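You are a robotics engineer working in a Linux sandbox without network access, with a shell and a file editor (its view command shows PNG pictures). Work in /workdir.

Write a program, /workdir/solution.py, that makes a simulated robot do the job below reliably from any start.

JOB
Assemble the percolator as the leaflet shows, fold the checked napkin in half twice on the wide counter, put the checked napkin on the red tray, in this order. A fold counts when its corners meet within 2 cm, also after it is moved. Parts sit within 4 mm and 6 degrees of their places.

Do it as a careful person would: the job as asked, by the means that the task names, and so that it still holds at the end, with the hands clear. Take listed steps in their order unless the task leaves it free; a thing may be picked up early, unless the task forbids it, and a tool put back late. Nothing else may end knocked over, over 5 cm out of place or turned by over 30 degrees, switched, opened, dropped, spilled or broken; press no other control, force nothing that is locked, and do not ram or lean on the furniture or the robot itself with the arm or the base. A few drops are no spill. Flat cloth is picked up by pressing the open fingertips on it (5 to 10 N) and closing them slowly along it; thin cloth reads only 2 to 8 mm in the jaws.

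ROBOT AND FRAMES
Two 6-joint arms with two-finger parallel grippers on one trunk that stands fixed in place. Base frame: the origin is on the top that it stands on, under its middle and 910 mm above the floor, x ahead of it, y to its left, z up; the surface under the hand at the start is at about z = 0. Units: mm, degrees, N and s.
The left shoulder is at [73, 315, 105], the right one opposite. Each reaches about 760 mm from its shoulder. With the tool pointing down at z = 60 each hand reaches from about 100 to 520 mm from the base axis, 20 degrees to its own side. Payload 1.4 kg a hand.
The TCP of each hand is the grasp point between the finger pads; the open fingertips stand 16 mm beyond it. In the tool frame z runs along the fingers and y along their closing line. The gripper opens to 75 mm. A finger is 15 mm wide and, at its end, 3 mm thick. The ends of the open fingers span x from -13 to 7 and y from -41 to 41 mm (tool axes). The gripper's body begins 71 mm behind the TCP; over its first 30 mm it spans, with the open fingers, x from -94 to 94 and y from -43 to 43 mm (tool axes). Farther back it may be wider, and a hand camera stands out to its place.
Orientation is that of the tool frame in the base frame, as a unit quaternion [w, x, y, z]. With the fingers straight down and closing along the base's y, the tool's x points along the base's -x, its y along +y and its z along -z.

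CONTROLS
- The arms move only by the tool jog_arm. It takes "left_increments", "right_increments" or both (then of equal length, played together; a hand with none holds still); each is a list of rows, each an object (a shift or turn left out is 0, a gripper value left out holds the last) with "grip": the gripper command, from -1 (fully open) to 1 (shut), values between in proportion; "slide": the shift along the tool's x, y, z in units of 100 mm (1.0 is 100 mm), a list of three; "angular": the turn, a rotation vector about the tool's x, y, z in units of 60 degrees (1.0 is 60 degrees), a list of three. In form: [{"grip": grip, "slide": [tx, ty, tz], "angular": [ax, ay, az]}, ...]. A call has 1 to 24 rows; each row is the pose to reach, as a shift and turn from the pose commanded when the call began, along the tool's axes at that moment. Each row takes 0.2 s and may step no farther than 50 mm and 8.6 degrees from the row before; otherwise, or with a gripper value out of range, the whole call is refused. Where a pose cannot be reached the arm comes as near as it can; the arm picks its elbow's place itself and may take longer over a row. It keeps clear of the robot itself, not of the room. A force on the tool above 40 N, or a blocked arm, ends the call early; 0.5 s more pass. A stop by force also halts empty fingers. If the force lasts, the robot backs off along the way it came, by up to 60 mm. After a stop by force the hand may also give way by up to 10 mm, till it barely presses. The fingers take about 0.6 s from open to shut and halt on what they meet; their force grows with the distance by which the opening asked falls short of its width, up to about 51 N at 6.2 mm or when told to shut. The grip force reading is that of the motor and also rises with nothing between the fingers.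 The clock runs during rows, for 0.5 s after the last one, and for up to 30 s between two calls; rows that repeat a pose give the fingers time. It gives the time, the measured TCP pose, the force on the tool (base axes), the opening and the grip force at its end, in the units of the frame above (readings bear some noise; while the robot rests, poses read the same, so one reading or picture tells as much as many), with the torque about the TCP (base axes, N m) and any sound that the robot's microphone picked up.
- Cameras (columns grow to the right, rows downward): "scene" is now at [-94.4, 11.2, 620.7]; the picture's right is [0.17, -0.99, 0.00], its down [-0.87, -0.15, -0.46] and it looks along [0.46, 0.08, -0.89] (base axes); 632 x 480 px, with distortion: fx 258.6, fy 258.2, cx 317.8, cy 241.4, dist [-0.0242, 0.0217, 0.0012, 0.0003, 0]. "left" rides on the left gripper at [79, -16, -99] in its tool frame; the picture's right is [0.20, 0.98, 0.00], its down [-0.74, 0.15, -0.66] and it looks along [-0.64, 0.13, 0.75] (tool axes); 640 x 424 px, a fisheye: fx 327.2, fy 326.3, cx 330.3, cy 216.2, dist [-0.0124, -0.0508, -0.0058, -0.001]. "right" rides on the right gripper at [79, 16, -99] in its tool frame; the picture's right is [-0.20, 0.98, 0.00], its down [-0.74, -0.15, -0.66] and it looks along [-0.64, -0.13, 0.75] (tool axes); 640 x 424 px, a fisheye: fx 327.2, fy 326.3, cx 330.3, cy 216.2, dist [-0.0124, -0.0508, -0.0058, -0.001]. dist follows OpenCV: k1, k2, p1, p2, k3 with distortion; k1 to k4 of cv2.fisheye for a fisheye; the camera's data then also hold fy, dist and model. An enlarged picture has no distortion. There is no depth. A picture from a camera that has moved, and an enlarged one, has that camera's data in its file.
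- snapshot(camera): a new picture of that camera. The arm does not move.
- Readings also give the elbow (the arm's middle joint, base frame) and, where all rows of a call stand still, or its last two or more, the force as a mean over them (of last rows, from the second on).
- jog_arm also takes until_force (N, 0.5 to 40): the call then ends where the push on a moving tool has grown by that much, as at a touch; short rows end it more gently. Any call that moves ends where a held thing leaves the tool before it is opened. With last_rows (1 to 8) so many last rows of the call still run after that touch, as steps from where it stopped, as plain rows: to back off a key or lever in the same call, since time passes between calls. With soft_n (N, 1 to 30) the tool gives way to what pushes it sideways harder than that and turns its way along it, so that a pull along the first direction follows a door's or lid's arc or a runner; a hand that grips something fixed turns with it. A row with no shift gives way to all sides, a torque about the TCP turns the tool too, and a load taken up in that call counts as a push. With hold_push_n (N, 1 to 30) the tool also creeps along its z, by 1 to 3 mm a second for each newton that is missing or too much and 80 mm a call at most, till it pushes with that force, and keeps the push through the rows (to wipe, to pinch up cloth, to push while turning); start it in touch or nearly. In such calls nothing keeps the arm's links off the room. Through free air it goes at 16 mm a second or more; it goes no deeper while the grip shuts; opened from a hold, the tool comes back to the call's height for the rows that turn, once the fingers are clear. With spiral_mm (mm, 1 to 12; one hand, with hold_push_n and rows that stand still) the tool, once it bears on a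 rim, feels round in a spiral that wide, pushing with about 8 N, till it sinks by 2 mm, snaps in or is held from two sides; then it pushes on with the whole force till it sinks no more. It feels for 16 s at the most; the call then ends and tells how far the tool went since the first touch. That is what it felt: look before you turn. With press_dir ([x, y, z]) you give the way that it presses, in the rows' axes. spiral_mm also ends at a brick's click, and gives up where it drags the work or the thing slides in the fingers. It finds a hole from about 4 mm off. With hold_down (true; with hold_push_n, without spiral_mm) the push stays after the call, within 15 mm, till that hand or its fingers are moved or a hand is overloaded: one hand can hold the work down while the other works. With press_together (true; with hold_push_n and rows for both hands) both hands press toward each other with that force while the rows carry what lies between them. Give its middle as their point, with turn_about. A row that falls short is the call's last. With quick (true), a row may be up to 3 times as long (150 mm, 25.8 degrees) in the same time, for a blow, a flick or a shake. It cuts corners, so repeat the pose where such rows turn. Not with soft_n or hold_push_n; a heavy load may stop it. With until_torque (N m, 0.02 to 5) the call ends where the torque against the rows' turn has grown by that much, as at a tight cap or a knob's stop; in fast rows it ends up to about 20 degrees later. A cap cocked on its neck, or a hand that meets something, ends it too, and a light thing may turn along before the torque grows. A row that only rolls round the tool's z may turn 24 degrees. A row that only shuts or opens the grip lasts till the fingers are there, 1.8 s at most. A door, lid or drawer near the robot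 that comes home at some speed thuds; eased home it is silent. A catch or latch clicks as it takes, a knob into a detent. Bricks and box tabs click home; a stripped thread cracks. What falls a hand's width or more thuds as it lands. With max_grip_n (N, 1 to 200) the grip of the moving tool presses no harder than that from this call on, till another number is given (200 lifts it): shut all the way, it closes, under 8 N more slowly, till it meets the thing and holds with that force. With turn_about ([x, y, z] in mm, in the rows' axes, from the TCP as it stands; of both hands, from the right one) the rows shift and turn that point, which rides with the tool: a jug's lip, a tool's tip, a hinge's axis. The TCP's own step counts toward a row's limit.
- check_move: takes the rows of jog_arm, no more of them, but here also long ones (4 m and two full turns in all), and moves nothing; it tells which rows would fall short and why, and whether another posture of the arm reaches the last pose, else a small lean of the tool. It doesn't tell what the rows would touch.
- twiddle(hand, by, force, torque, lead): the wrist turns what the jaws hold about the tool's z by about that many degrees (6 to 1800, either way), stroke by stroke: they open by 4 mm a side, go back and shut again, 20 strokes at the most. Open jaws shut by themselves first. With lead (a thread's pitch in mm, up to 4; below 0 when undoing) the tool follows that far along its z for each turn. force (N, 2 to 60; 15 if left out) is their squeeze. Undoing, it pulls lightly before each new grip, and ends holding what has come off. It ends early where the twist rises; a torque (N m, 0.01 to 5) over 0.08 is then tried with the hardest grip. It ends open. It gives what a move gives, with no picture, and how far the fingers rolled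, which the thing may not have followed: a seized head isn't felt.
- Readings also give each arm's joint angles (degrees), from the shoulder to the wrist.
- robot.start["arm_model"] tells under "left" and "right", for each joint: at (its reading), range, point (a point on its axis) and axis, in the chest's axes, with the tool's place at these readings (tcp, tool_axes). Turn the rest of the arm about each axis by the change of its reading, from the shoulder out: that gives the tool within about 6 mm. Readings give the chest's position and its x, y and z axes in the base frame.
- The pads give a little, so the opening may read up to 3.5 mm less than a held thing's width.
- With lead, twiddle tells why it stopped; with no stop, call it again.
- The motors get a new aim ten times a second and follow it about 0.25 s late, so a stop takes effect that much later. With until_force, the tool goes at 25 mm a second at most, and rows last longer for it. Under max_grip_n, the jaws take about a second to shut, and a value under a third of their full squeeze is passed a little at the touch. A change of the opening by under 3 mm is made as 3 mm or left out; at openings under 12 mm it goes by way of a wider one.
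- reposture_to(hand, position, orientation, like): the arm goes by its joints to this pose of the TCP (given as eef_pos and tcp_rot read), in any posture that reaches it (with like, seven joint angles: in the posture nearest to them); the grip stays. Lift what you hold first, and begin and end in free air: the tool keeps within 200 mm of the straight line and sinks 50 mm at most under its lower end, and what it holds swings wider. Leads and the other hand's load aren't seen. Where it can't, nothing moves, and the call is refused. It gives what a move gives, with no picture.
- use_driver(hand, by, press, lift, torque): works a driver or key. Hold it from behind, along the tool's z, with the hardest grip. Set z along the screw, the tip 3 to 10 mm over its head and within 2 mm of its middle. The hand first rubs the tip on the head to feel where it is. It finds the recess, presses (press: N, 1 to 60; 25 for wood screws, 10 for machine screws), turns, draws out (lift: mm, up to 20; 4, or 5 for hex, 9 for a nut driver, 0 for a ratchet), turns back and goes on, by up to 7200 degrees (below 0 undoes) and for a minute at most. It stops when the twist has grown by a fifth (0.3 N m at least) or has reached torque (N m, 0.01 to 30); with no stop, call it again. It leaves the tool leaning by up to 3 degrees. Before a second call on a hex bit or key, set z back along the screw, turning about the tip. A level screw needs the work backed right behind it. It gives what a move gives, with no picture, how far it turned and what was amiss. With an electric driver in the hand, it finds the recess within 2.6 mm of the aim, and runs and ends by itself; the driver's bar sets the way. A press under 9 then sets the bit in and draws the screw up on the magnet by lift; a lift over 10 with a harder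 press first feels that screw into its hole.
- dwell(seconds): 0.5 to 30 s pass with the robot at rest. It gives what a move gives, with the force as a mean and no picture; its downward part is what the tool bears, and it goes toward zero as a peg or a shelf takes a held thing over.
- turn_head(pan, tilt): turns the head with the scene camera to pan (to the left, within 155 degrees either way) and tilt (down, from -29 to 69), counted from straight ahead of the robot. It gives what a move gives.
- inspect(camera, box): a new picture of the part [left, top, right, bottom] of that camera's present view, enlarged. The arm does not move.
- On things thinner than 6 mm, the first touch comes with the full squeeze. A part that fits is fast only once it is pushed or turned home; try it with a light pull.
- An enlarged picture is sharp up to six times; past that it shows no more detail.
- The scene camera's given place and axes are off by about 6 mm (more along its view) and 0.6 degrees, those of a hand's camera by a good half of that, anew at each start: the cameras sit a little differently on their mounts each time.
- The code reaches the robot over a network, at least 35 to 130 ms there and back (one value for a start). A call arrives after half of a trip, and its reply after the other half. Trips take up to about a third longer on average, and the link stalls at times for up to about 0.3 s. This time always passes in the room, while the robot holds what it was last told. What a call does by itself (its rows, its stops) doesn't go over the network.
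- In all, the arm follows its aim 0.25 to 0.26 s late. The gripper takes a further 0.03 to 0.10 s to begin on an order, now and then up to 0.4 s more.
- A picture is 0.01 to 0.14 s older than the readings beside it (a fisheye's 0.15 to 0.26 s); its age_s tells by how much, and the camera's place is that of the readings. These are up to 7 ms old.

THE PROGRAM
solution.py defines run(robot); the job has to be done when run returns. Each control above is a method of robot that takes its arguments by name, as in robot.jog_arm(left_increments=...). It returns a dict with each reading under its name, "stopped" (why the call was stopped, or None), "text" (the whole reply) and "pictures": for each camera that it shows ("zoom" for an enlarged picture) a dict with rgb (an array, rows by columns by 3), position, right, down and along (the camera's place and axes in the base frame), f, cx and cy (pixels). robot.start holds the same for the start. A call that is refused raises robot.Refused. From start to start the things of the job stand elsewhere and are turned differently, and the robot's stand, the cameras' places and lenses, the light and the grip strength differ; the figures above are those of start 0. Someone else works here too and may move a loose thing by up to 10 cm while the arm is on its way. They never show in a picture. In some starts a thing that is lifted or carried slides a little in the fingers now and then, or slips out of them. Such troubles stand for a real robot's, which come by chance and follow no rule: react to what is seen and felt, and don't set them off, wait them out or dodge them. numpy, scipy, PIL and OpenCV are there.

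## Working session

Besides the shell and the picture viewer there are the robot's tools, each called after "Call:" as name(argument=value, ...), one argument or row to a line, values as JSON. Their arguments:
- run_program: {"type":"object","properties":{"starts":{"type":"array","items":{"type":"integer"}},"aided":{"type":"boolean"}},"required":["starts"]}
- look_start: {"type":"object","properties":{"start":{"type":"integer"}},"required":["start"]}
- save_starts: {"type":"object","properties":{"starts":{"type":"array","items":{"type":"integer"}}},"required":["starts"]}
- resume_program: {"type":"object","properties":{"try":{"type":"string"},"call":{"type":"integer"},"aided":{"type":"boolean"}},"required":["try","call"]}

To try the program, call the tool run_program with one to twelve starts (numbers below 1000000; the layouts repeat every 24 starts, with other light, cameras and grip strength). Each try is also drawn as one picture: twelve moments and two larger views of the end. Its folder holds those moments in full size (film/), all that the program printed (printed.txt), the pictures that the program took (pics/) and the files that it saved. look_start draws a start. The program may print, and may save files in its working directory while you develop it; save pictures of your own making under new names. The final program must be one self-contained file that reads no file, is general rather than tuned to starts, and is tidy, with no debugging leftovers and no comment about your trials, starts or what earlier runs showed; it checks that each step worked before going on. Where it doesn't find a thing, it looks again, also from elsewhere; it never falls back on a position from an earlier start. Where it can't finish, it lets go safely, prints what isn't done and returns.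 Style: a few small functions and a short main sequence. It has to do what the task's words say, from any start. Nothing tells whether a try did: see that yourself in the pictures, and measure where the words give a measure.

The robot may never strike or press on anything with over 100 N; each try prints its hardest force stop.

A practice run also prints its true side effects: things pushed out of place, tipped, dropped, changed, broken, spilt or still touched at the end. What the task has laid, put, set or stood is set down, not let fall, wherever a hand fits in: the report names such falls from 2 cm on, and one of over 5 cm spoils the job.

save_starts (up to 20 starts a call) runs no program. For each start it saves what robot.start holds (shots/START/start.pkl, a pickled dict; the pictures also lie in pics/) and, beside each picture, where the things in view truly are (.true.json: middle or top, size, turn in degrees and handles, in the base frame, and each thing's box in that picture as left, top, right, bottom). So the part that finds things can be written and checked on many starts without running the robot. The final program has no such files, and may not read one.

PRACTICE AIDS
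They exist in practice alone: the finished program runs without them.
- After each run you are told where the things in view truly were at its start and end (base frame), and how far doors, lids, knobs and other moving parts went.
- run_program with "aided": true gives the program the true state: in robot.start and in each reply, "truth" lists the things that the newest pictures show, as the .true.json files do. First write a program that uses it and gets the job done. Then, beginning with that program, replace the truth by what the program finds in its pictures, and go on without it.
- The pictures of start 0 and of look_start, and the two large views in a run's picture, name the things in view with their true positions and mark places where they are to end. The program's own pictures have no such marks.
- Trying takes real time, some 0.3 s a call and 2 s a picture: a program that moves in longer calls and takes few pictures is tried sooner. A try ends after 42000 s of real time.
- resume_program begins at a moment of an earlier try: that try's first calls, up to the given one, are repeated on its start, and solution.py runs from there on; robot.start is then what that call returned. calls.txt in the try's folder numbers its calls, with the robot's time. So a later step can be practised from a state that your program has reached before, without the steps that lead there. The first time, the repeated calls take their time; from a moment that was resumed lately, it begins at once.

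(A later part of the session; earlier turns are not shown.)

View /workdir/pics/m.png

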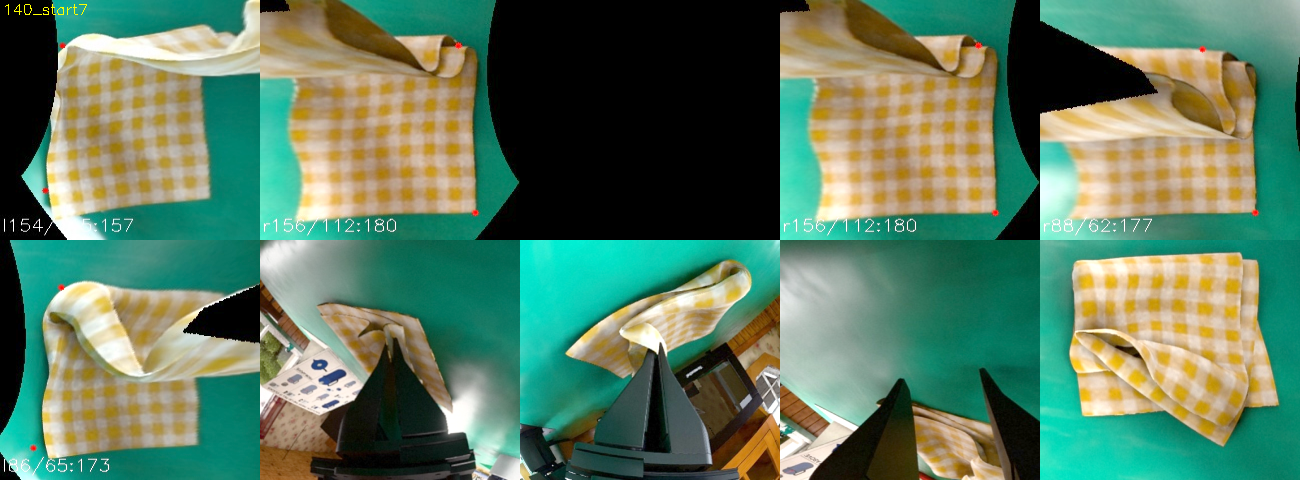

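```bash
cd /workdir && wc -l dev/src/*.py && cat dev/src/f_folding.py
```

```text
  198 dev/src/a_geometry.py
  272 dev/src/b_robot.py
  168 dev/src/c_parts.py
  245 dev/src/d_assembly.py
  136 dev/src/e_cloth_vision.py
  430 dev/src/f_folding.py
  114 dev/src/g_delivery.py
   24 dev/src/z_main.py
 1587 total
# ---------------------------------------------------------------- handling the napkin

PRESS, OPENING = 9, 60  # the force of the fingertips on the cloth, and the opening that a pinch begins with
LEVEL = -1  # the tilt at which both fingers bear about alike once they press
LANDING = 275  # x of the fingertips when they have laid a fold down
ON_CLOTH = lattice(range(-30, 26, 5), [LEVEL], [0])
IN_AIR = lattice(range(-30, 51, 5), range(-10, 61, 10), [0])
AT_CORNER = {'left': lattice((25, 35), [-7.5], (40, 50)), 'right': lattice((0, 10), [-7.5], [-35])}
BITE, SCRAPE = 38, 10  # the opening and the force with which a corner is scraped up
LIFT, INSET = 110, 14  # where the fingertips hold a corner: over the counter while the crease forms, and in from the side
SIDE = 343  # of the open napkin
AMPLE = 22  # room for a hand


def slanted(arm, p, forward, lean, tilt, swing):
    """The pose with the tips at p that closes along `forward` turned by the swing, tilts that way and leans inward."""
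    yaw = heading(forward) + swing
    return tilted(tips_at(p, yaw - 90 * arm.sign, lean), towards(yaw), tilt)


def upper_side(T):
    """The way from the lower finger of a tilted hand to the upper one."""
    return T[:3, 1] * np.sign(T[2, 1])


def plan_hands(points, forward, wishes, stances, posts):
    """For both hands, the stances (lean, tilt, skew) nearest to the wished ones that leave them room; and that room."""
    rooms, bodies, costs = [], [], []
    for arm, p in points.items():
        room, body = zip(*(arm.clearance(slanted(arm, p, forward, *stance), posts) for stance in stances))
        rooms.append(np.array(room))
        bodies.append(np.array(body))
        costs.append(np.sum(((stances - wishes[arm]) / [20, 15, 12]) ** 2, 1) + 0.5 * np.maximum(15 - rooms[-1], 0))
    a, b = bodies[0][:, None, :, None], bodies[1][:, None]
    apart = np.min(norm(a[..., :3] - b[..., :3]) - a[..., 3] - b[..., 3], (2, 3)) - 40
    i, j = np.unravel_index(np.argmin(costs[0][:, None] + costs[1] + 0.5 * np.maximum(30 - apart, 0)), apart.shape)
    return dict(zip(points, stances[[i, j]])), min(rooms[0][i], rooms[1][j], apart[i, j])


def roomiest(arm, poses, posts):
    """The room that the hand has in the best of the poses, earlier ones preferred, and the index of that one."""
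    best = (-np.inf, 0)
    for i, T in enumerate(poses):
        if best[0] < AMPLE - i:
            best = max(best, (min(arm.clearance(T, posts)[0], AMPLE) - i, i))
    return best


def motion(centre, move, angle):
    """A level motion that turns things about the centre and shifts them."""
    return rigid(about_z(angle), centre + move) @ rigid(p=-centre)


def oblong_room(poses, half, posts):
    """The room between the posts and an oblong with these half sides at the poses (x, y, heading)."""
    room = np.inf
    for place, radius, _ in posts:
        d = (place[0] - poses[..., 0] + 1j * (place[1] - poses[..., 1])) * np.exp(-1j * np.radians(poses[..., 2]))
        dx, dy = np.abs(d.real) - half[0], np.abs(d.imag) - half[1]
        room = np.minimum(room, np.hypot(np.maximum(dx, 0), np.maximum(dy, 0)) + np.minimum(np.maximum(dx, dy), 0) - radius)
    return room


class Napkin:
    """Where the napkin lies, and the ways of sliding it."""

    def __init__(self, rig):
        self.rig = rig
        self.posts = self.seen = self.rim = self.corners = None

    def look(self, near=None):
        """Find the napkin, on the counter's right part or near a given place, and what stands round it."""
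        self.seen = overview(self.rig, COUNTER if near is None else plane(near - 200, near + 200, 1, 2))
        self.rim = silhouette(self.seen)
        self.corners = corners_of(self.rim)
        self.C = report(self)  # dbg

    @property
    def middle(self):
        return self.corners.mean(0)

    @property
    def forward(self):
        near_left, near_right, far_right, far_left = self.corners
        return unit(far_left - near_left + far_right - near_right)

    @property
    def sides(self):
        """The napkin's lengths away from the robot and across."""
        edges = norm(self.corners - np.roll(self.corners, 1, 0))
        return np.array([edges[::2].mean(), edges[1::2].mean()])

    @property
    def barriers(self):
        """The posts that the lying napkin can run into."""
        bases = [(arm.base + [0, y, 0], 50 - abs(y) / 4, 0) for arm in self.rig.arms for y in (-65, 0, 65)]
        return self.posts[:1] + self.posts[-3:] + bases

    def edge(self, p, way):
        """The point where the napkin ends, going that way from p."""
        offsets = self.rim - p
        reach = offsets[np.abs(offsets @ np.cross(way, UP)) < 25] @ way
        return p + way * np.median(reach[reach > 0])

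    def check(self, arms, sigma):
        if not all(calibrate(arm, self.seen, sigma) for arm in arms):
            raise Trouble('the napkin is not where it was seen')

    def approach(self, arm, p, yaws, motions, width):
        """Press the open fingers on the cloth at p, in the pose that leaves the hand most room during the motions."""
        rig, poses = self.rig, [tips_at(p, yaw, lean) for yaw in yaws for lean in (0, -15, 15, -30, 30)]
        rooms = [min(arm.clearance(M @ T, self.posts)[0] for M in [rigid(p=UP * 30), *motions]) for T in poses]
        best = np.argmax(np.minimum(rooms, 20) - [60 * T[2, 2] - 0.02 * arm.solve(T)[1] for T in poses])
        say('  approach', arm.side, p[:2], yaws[best // 5], best % 5, rooms[best])  # dbg
        if rooms[best] < -10:
            raise Trouble('there is no room for the hand')
        rig.go({arm: arm.swing(arm.raised(poses[best], 210))}, width=width)
        rig.go({arm: arm.raised(poses[best], 110)})
        self.check([arm], 3)
        rig.go({arm: arm.raised(poses[best], 55)}, step=25)
        rig.settle({arm: shift(poses[best], UP * 22)}, 2, step=25)
        rig.touch(arm, p[2] + 1, PRESS, 10)

    def slide(self, arm, p, motions, yaws=np.arange(0, 360, 15)):
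        """Press on the cloth at p and take it through the motions; its layers keep their places on each other."""
        self.approach(arm, p, yaws, [np.eye(4), *motions[::-3]], 75)
        arm.log = []  # dbg
        first = arm.pose
        for M in [*motions, motions[-1]]:
            self.rig.level([arm], PRESS)
            step = motion(arm.tip, (apply(M @ first, TIP) - arm.tip) * FLAT, np.degrees(gap(arm.pose, M @ first)[5]))
            self.rig.go({arm: step @ arm.pose}, 12, 5, hold_push_n=PRESS, press_dir=downward(arm), hold_down=True)
        say('  slid', (gap(first, arm.pose) * [1, 1, 1, 57, 57, 57])[[0, 1, 5]].round(), len(arm.log))  # dbg
        self.rig.go({arm: shift(arm.pose, UP * 45)}, step=15)
        self.rig.rise(arm, 200)

    def arrange(self, half, twist, hands, places, cost):
        """Slide the napkin to a place (x, y, heading) of low cost where each hand has room in one of its poses on it."""
        def worth(place):
            T = rigid(about_z(place[2]), place * FLAT)
            room = min(oblong_room(place, half, self.barriers) + 20, AMPLE)
            for arm, poses in hands.items():
                room = min(room, roomiest(arm, T @ poses, self.posts)[0]) if room > -20 else room
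            return room - cost(place)

        goal = max(places, key=worth)
        for margin in (8, 12, 16, 24, 32):
            length, width = self.sides
            now = at_height(self.middle, heading(self.forward) + 90 * (length < 0.75 * width))
            say('arr', *now.round().astype(int), round(worth(now)), '>', *goal.astype(int), round(worth(goal)))  # dbg
            if worth(now) > worth(goal) - margin:
                return
            change = goal - now + UP * twist * np.clip((goal - now)[2] / 3, -1, 1)
            motions = [motion(self.middle, step * FLAT, step[2]) for step in np.linspace(0, change, int(norm(change) / 11) + 3)[1:]]
            self.slide(self.rig.right, self.middle, motions, now[2] + (np.arange(0, 360, 30) if half[0] == half[1] else np.array([90, 270, 290])))
            self.look()
        raise Trouble('the napkin does not slide to where there is room')


class Folding:
    """Folds the napkin by pinching it up along its middle with both hands and laying it down doubled."""

    def __init__(self, napkin):
        self.rig, self.napkin = napkin.rig, napkin

    def grips(self):
        """The points near the middle of the left and right edge at which the hands pinch."""
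        napkin = self.napkin
        across = np.cross(UP, napkin.forward)
        return {arm: napkin.edge(napkin.middle, across * arm.sign) - across * arm.sign * 16 for arm in self.rig.arms}

    def route(self, grips, forward, stances, steps):
        """The hands' poses at each step (ahead, height, tilt) from the grip points, each planned from the one before."""
        paths = {arm: [] for arm in grips}
        for ahead, height, tilt in steps:
            points = {arm: p + forward * ahead + UP * height for arm, p in grips.items()}
            wishes = {arm: (stances[arm][0], tilt, 0) for arm in grips}
            stances, room = plan_hands(points, forward, wishes, IN_AIR, self.napkin.posts)
            if room < 8: say('  tight', ahead, height, *stances.values(), room)  # dbg
            for arm in grips:
                paths[arm].append(slanted(arm, points[arm], forward, *stances[arm]))
        return paths

    def descend(self, grips, stances, opening):
        """Bring the open hands just over the grip points, checking on the way that they see the napkin where it was."""
        rig, forward = self.rig, self.napkin.forward
        paths = self.route(grips, forward, stances, [(0, 80, 0), (0, 130, 0), (0, 240, 30)])
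        low = {arm: slanted(arm, grips[arm], forward, *stances[arm]) for arm in grips}
        rig.go({arm: arm.swing(path[2]) for arm, path in paths.items()}, width=75)
        rig.go({arm: path[1] for arm, path in paths.items()})
        for arm in grips:
            if not arm.mount.any():
                arm.find_mount()
        self.napkin.check(grips, 0.5)
        rig.go({arm: [paths[arm][0], shift(low[arm], UP * 30)] for arm in grips}, step=25, width=opening)
        self.napkin.check(grips, 0.5)
        rig.settle({arm: shift(T, UP * 10) for arm, T in low.items()}, 1.2, step=25)
        return low

    def pinch(self, opening, press_till):
        """Press the fingertips on the cloth, gather a ridge between them, and shut them on it."""
        rig, arms = self.rig, self.rig.arms
        for arm in arms:
            arm.log = []  # dbg
            rig.touch(arm, 0, PRESS, 8, hold_down=True)
        for width in range(opening - 12, max(press_till, 12) - 1, -12):
            rig.level(arms, PRESS)
            for arm in arms: arm.log.append(0)  # dbg
            rig.jog(dict.fromkeys(arms, [jog_row(np.eye(4), width + more) for more in (8, 4, 0, 0)]),
                    hold_push_n=PRESS, press_dir=downward(*arms), hold_down=True)
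        say('level', *[str(a.log).replace(',', '') for a in arms]); [close(a, 'o') for a in arms]  # dbg
        if press_till:
            for arm in arms:
                rig.push(arm, 1, 10)
        options = {} if press_till else dict(hold_push_n=PRESS, press_dir=downward(*arms))
        while not rig.jog(dict.fromkeys(arms, [jog_row(np.eye(4), 0)] * 3), **options):
            pass
        say('pinch', *[arm.width for arm in arms])  # dbg
        if min(arm.width for arm in arms) < 1:
            raise Trouble('the fingers catch no cloth')

    def touch_down(self):
        """Feel for the lying cloth, as the hands' heights are not known well where they lay it down."""
        for arm in self.rig.arms:
            self.rig.touch(arm, 3, 2, 6)

    def let_go(self, forward, stances):
        """Raise the upper fingers of the tilted hands off the cloth, and draw the lower ones out from under it."""
        rig = self.rig
        opened = {arm: shift(arm.pose, 18 * upper_side(arm.pose)) for arm in rig.arms}
        rig.go(opened, step=8, width=38)
        close(rig.right, 'e')  # dbg
        clear = {arm: apply(T, TIP) - 25 * unit(T[:3, 2] * FLAT) for arm, T in opened.items()}
        rig.go(self.route(clear, forward, stances, [(0, 10, 45), (-14, 32, 45), (10, 145, 45)]), step=15)

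    def landing(self):
        """The place between the pot and the microwave where a fold is laid down."""
        pot, (wall, radius, _) = self.napkin.posts[0][0], self.napkin.posts[-1]
        return np.array([LANDING, min((pot[1] - 44 + wall[1] + radius) / 2, -150), 0])

    def first_fold(self):
        """Pinch the napkin up along its middle till both halves hang, and lay it down doubled."""
        rig, napkin, hang = self.rig, self.napkin, SIDE / 2 - 10
        hands = {arm: [slanted(arm, [0, arm.sign * 155, 0], towards(0), lean, LEVEL, 0) for lean in (-25, -15, 0, 10, 20)] for arm in rig.arms}
        now = at_height(napkin.middle, heading(napkin.forward))
        napkin.arrange((175, 175), 14, hands, now + lattice(range(-120, 21, 20), range(-75, 46, 15), (0, -10, 10)),
                       lambda place: norm((place - now) * [0.06, 0.06, 0.5]))
        keep(rig)  # dbg
        grips, forward = self.grips(), napkin.forward
        stances, room = plan_hands(grips, forward, dict.fromkeys(grips, (0, LEVEL, 0)), ON_CLOTH, napkin.posts)
        say('stances', *stances.values(), room)  # dbg
        low = self.descend(grips, stances, 50)
        self.pinch(50, 26)
        apart = {arm: np.cross(UP, forward) * arm.sign * 4 for arm in grips}
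        grips = {arm: p + apart[arm] for arm, p in grips.items()}
        rig.go({arm: shift(T, UP * 55 + apart[arm]) for arm, T in low.items()}, step=15)
        rig.go(self.route(grips, forward, stances, [(0, 70, 0), (0, 110, 10), (0, hang + 20, 30)]), step=15)
        half = norm(np.subtract(*grips.values())) / 2
        ends = {arm: self.landing() + [0, arm.sign * half, 0] for arm in grips}
        steps = [(hang + 45, hang + 20, 40), (hang + 25, hang, 40), (hang - 20, hang - 20, 40), (hang - 60, hang - 52, 40), (10, 20, 45), (0, 13, 45)]
        paths = self.route(ends, towards(0), stances, steps)
        rig.go({arm: path[0] for arm, path in paths.items()}, step=15)
        rig.go({arm: path[1:] for arm, path in paths.items()}, step=15)
        self.touch_down()
        rig.settle({arm: path[-1] for arm, path in paths.items()}, 2.5, step=10)
        self.let_go(towards(0), stances)

    def second_fold(self):
        """Turn the doubled napkin lengthwise, take its far corners, draw it out a little, and lay them on the near ones."""
        rig, napkin, arms = self.rig, self.napkin, self.rig.arms[::-1]
        hands = {arm: [slanted(arm, [160, arm.sign * 75, 0], towards(0), *stance) for stance in AT_CORNER[arm.side]] for arm in arms}
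        napkin.arrange((175, 88), 5, hands, lattice((280, 295, 310), range(-260, -110, 10), (0, 8, 16, 24)),
                       lambda place: norm((place - self.landing() - [20, 25, 0]) * [0.3, 0.05, 0.4]))
        keep(rig)  # dbg
        grips = {arm: Corner(napkin, arm, corner).take() for arm, corner in zip(arms, napkin.corners[2:])}
        rel(napkin, 'held', rig.right.tip, rig.left.tip); keep(rig, 'held', napkin.corners, napkin.C, napkin.posts, FIRST, list(grips.values()))  # dbg
        Flip(self, grips).run()


class Flip:
    """Turns the far half over by its held corners. Where the crease forms decides whether the corners meet."""

    def __init__(self, folding, grips):
        self.folding, self.rig, self.grips = folding, folding.rig, grips
        self.forward, self.stances = folding.napkin.forward, dict.fromkeys(grips, (20, 0, 0))
        self.corner = self.hem = None  # of the lying half: its loose corner, and the way from there to the other one
        self.V = []  # dbg

    def draw_out(self, steps):
        """Drag the napkin forward by its raised end, and look where that leaves the other end."""
        rig, end = self.rig, self.folding.napkin.middle - self.forward * 20
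        rig.go(self.folding.route(self.grips, self.forward, self.stances, steps), step=12)
        view = rig.scene(end[0] + np.array([-110, 110]), end[1] + np.array([-160, 160]))
        rim = silhouette(layers(view, plane(end - 170, end + 170, 1, 1)))
        self.corner = outermost(rim, about_z(-140) @ self.forward)
        self.hem = outermost(rim, about_z(140) @ self.forward) - self.corner
        self.forward = unit((rig.right.tip - self.corner - np.cross(UP, self.forward) * INSET) * FLAT)
        say('out', round(heading(self.forward)), ints(self.corner), *[ints([(a.tip - self.corner) @ self.forward, a.tip[2]]) for a in self.grips])  # dbg

    def hover(self, ahead, heights, tilt=20):
        """Hold the corners that far ahead of the lying end."""
        left, first = np.cross(UP, self.forward), self.grips[self.rig.right]
        tips = {arm: self.corner + left * (INSET + norm(p - first)) + UP * z for (arm, p), z in zip(self.grips.items(), heights)}
        paths = self.folding.route(tips, self.forward, self.stances, [(ahead, 0, tilt)])
        self.rig.settle({arm: path[0] for arm, path in paths.items()}, 5, step=12)

    def excess(self, arm):
        """How much too long the lying half is on this hand's side."""
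        middle = self.corner + about_z(45) @ self.forward * 120
        v = arm.look()  # dbg
        rim = silhouette(layers(v, plane(middle - 150, middle + 150, 2, 1)), 0.1)
        crease, end = (outermost(rim, about_z(angle) @ self.forward) for angle in (42 * arm.sign, -140))
        end = end if norm(end - self.corner) < 25 else self.corner
        if arm is self.rig.right:
            self.corner, beside = end, (rim - crease) @ np.cross(UP, self.forward) < 45
            crease = rim[beside][np.argmax(rim[beside] @ self.forward)]
        else:
            end = end + self.hem
        warp(self, arm, v, crease, end)  # dbg
        return (crease - end) @ self.forward - SIDE / 2

    def run(self):
        rig, lift, ahead = self.rig, LIFT, 155
        steps = [(-30, 60, 20), (-10, 95, 30)]
        for _ in range(3):
            self.draw_out(steps + [(60, lift, 35)])
            self.hover(ahead, (LIFT, lift))
            excess = self.excess(rig.left)
            if abs(excess) < 14:
                break
            steps, lift = [(65, 75, 35)], lift + np.clip(0.6 * excess, -20, 20)
        for _ in range(12):
            excess = self.excess(rig.right)
            if -3 < excess < 14 or ahead < 80:
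                break
            if excess < 0:
                self.hover(ahead + 70, (LIFT - 10, lift))
            ahead += 25 if excess < 0 else -10
            self.hover(ahead, (LIFT, lift))
        self.hover(ahead / 2 + 10, (60, 64), 30)
        self.excess(rig.right); self.excess(rig.left)
        self.hover(12, (16, 24), 40)
        hand(rig.right, 'd'); hand(rig.left, 'd'); say('lay', *LOG); rel(self.folding.napkin, 'down', rig.right.tip); keep(rig, 'down', self.forward)  # dbg
        self.folding.let_go(self.forward, self.stances)


class Corner:
    """A far corner of the doubled napkin, and the hand that takes it."""

    def __init__(self, napkin, arm, place):
        self.rig, self.napkin, self.arm, self.place = napkin.rig, napkin, arm, place
        stances = AT_CORNER[arm.side]
        room, best = roomiest(arm, [slanted(arm, place - napkin.forward * 12, napkin.forward, *stance) for stance in stances], napkin.posts)
        if room < 0:
            raise Trouble('there is no room for the hand')
        self.stance = stances[best]
        self.out = about_z(self.stance[2]) @ napkin.forward

    def pose(self, distance, z):
        """The hand's pose at the height z, with the open outer finger that far beyond the corner."""
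        p = self.place + self.out * (distance - BITE / 2)
        return self.arm.raised(slanted(self.arm, p, self.napkin.forward, *self.stance), z)

    @property
    def slope(self):
        """The tilt that the hand really has; it nears zero as the inner finger comes down on the cloth."""
        closing = self.arm.pose[:3, 1]
        return np.degrees(np.arcsin(closing[2] * np.sign(closing @ self.out)))

    def locate(self):
        """Find the counter's height and the corner's place from close by."""
        rig, arm = self.rig, self.arm
        rig.go({arm: self.pose(15, 45)}, step=10, width=BITE)
        self.place = corner_seen(arm, self.place, self.out, 40)
        rig.settle({arm: self.pose(15, 18)}, 3, step=15)
        rig.touch(arm, 0, 4, 8)
        self.place = corner_seen(arm, self.place, self.out, 40)
        if rig.robot.truth and arm is rig.right: FIRST.setdefault('map', (self.place - nap(rig)[0][0]) * FLAT)  # dbg
        rig.go({arm: shift(arm.pose, UP * 25)}, step=10)
        return self.place

    def drag(self, distances, widths):
        arm = self.arm
        rows = [jog_row(inv(arm.pose) @ shift(arm.pose, -self.out * d), width) for d, width in zip(distances, widths)]
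        self.rig.jog({arm: rows}, hold_push_n=SCRAPE, press_dir=downward(arm), hold_down=True)

    def scrape(self):
        """Sweep the corner into the jaws. The soft wrist, bent by the drag, keeps the outer finger under both layers."""
        rig, arm = self.rig, self.arm
        rig.settle({arm: self.pose(5, 8)}, step=10)
        rig.push(arm, SCRAPE, 6, hold_down=True)
        start = arm.tip
        self.log = [round((start - self.place) @ self.out + BITE / 2), round((start - self.place) @ np.cross(UP, self.out))]; note = lambda: self.log.append((round(10 * self.slope), round((start - arm.tip) @ self.out)))  # dbg
        for _ in range(10):
            if (start - arm.tip) @ self.out < (3 if self.slope > -3.7 else 14):
                self.drag((3, 6, 9), [None] * 3)
        note(); close(arm, 'a' if arm is rig.right else 'A')  # dbg
        self.drag(np.arange(1, 7) * 1.5, BITE - np.arange(1, 7) * 4)
        note(); close(arm, 'b' if arm is rig.right else 'B')  # dbg
        rig.jaws(arm, 0, 0)

    def is_held(self):
        """Lift the corner and look whether a layer has stayed behind."""
        rig, arm = self.rig, self.arm
        rig.go({arm: shift(arm.pose, UP * 35 + self.out * 20)}, step=10)
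        rig.go({arm: self.pose(-35, 50)}, step=10)
        rim = silhouette(layers(arm.look(), plane(self.place - 90, self.place + 90, 1, 1)), 0.05)
        cleared = (self.place - outermost(rim, self.out)) @ self.out
        say('scrape', arm.side[0], str(self.log).replace(' ', ''), arm.width, round(cleared), ints(in_tool(self.napkin)) * (arm is rig.right)); close(arm, 'c' if arm is rig.right else 'C')  # dbg
        return arm.width > 0.5 and cleared > (27 if arm is rig.left else 32)

    def take(self):
        """Get hold of the corner with all its layers, lean the hand out of the other's way, and tell where it is."""
        rig, arm = self.rig, self.arm
        rig.go({arm: arm.swing(self.pose(15, 220))}, width=BITE)
        rig.go({arm: self.pose(15, 120)})
        calibrate(arm, self.napkin.seen, 2)
        home = self.locate()
        for _ in range(5):
            self.scrape()
            if self.is_held():
                self.place, self.stance = home, (30, 0, self.stance[2] / 2)
                rig.go({arm: self.pose(-9, 20)}, step=10)
                return home - self.out * 20
            rig.go({arm: self.pose(-11, 8)}, step=8)
            self.stance = self.stance * [1, 0, 1] + [0, -6.5, 0]
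            self.locate()
        raise Trouble('the fingers do not catch the corner')
```

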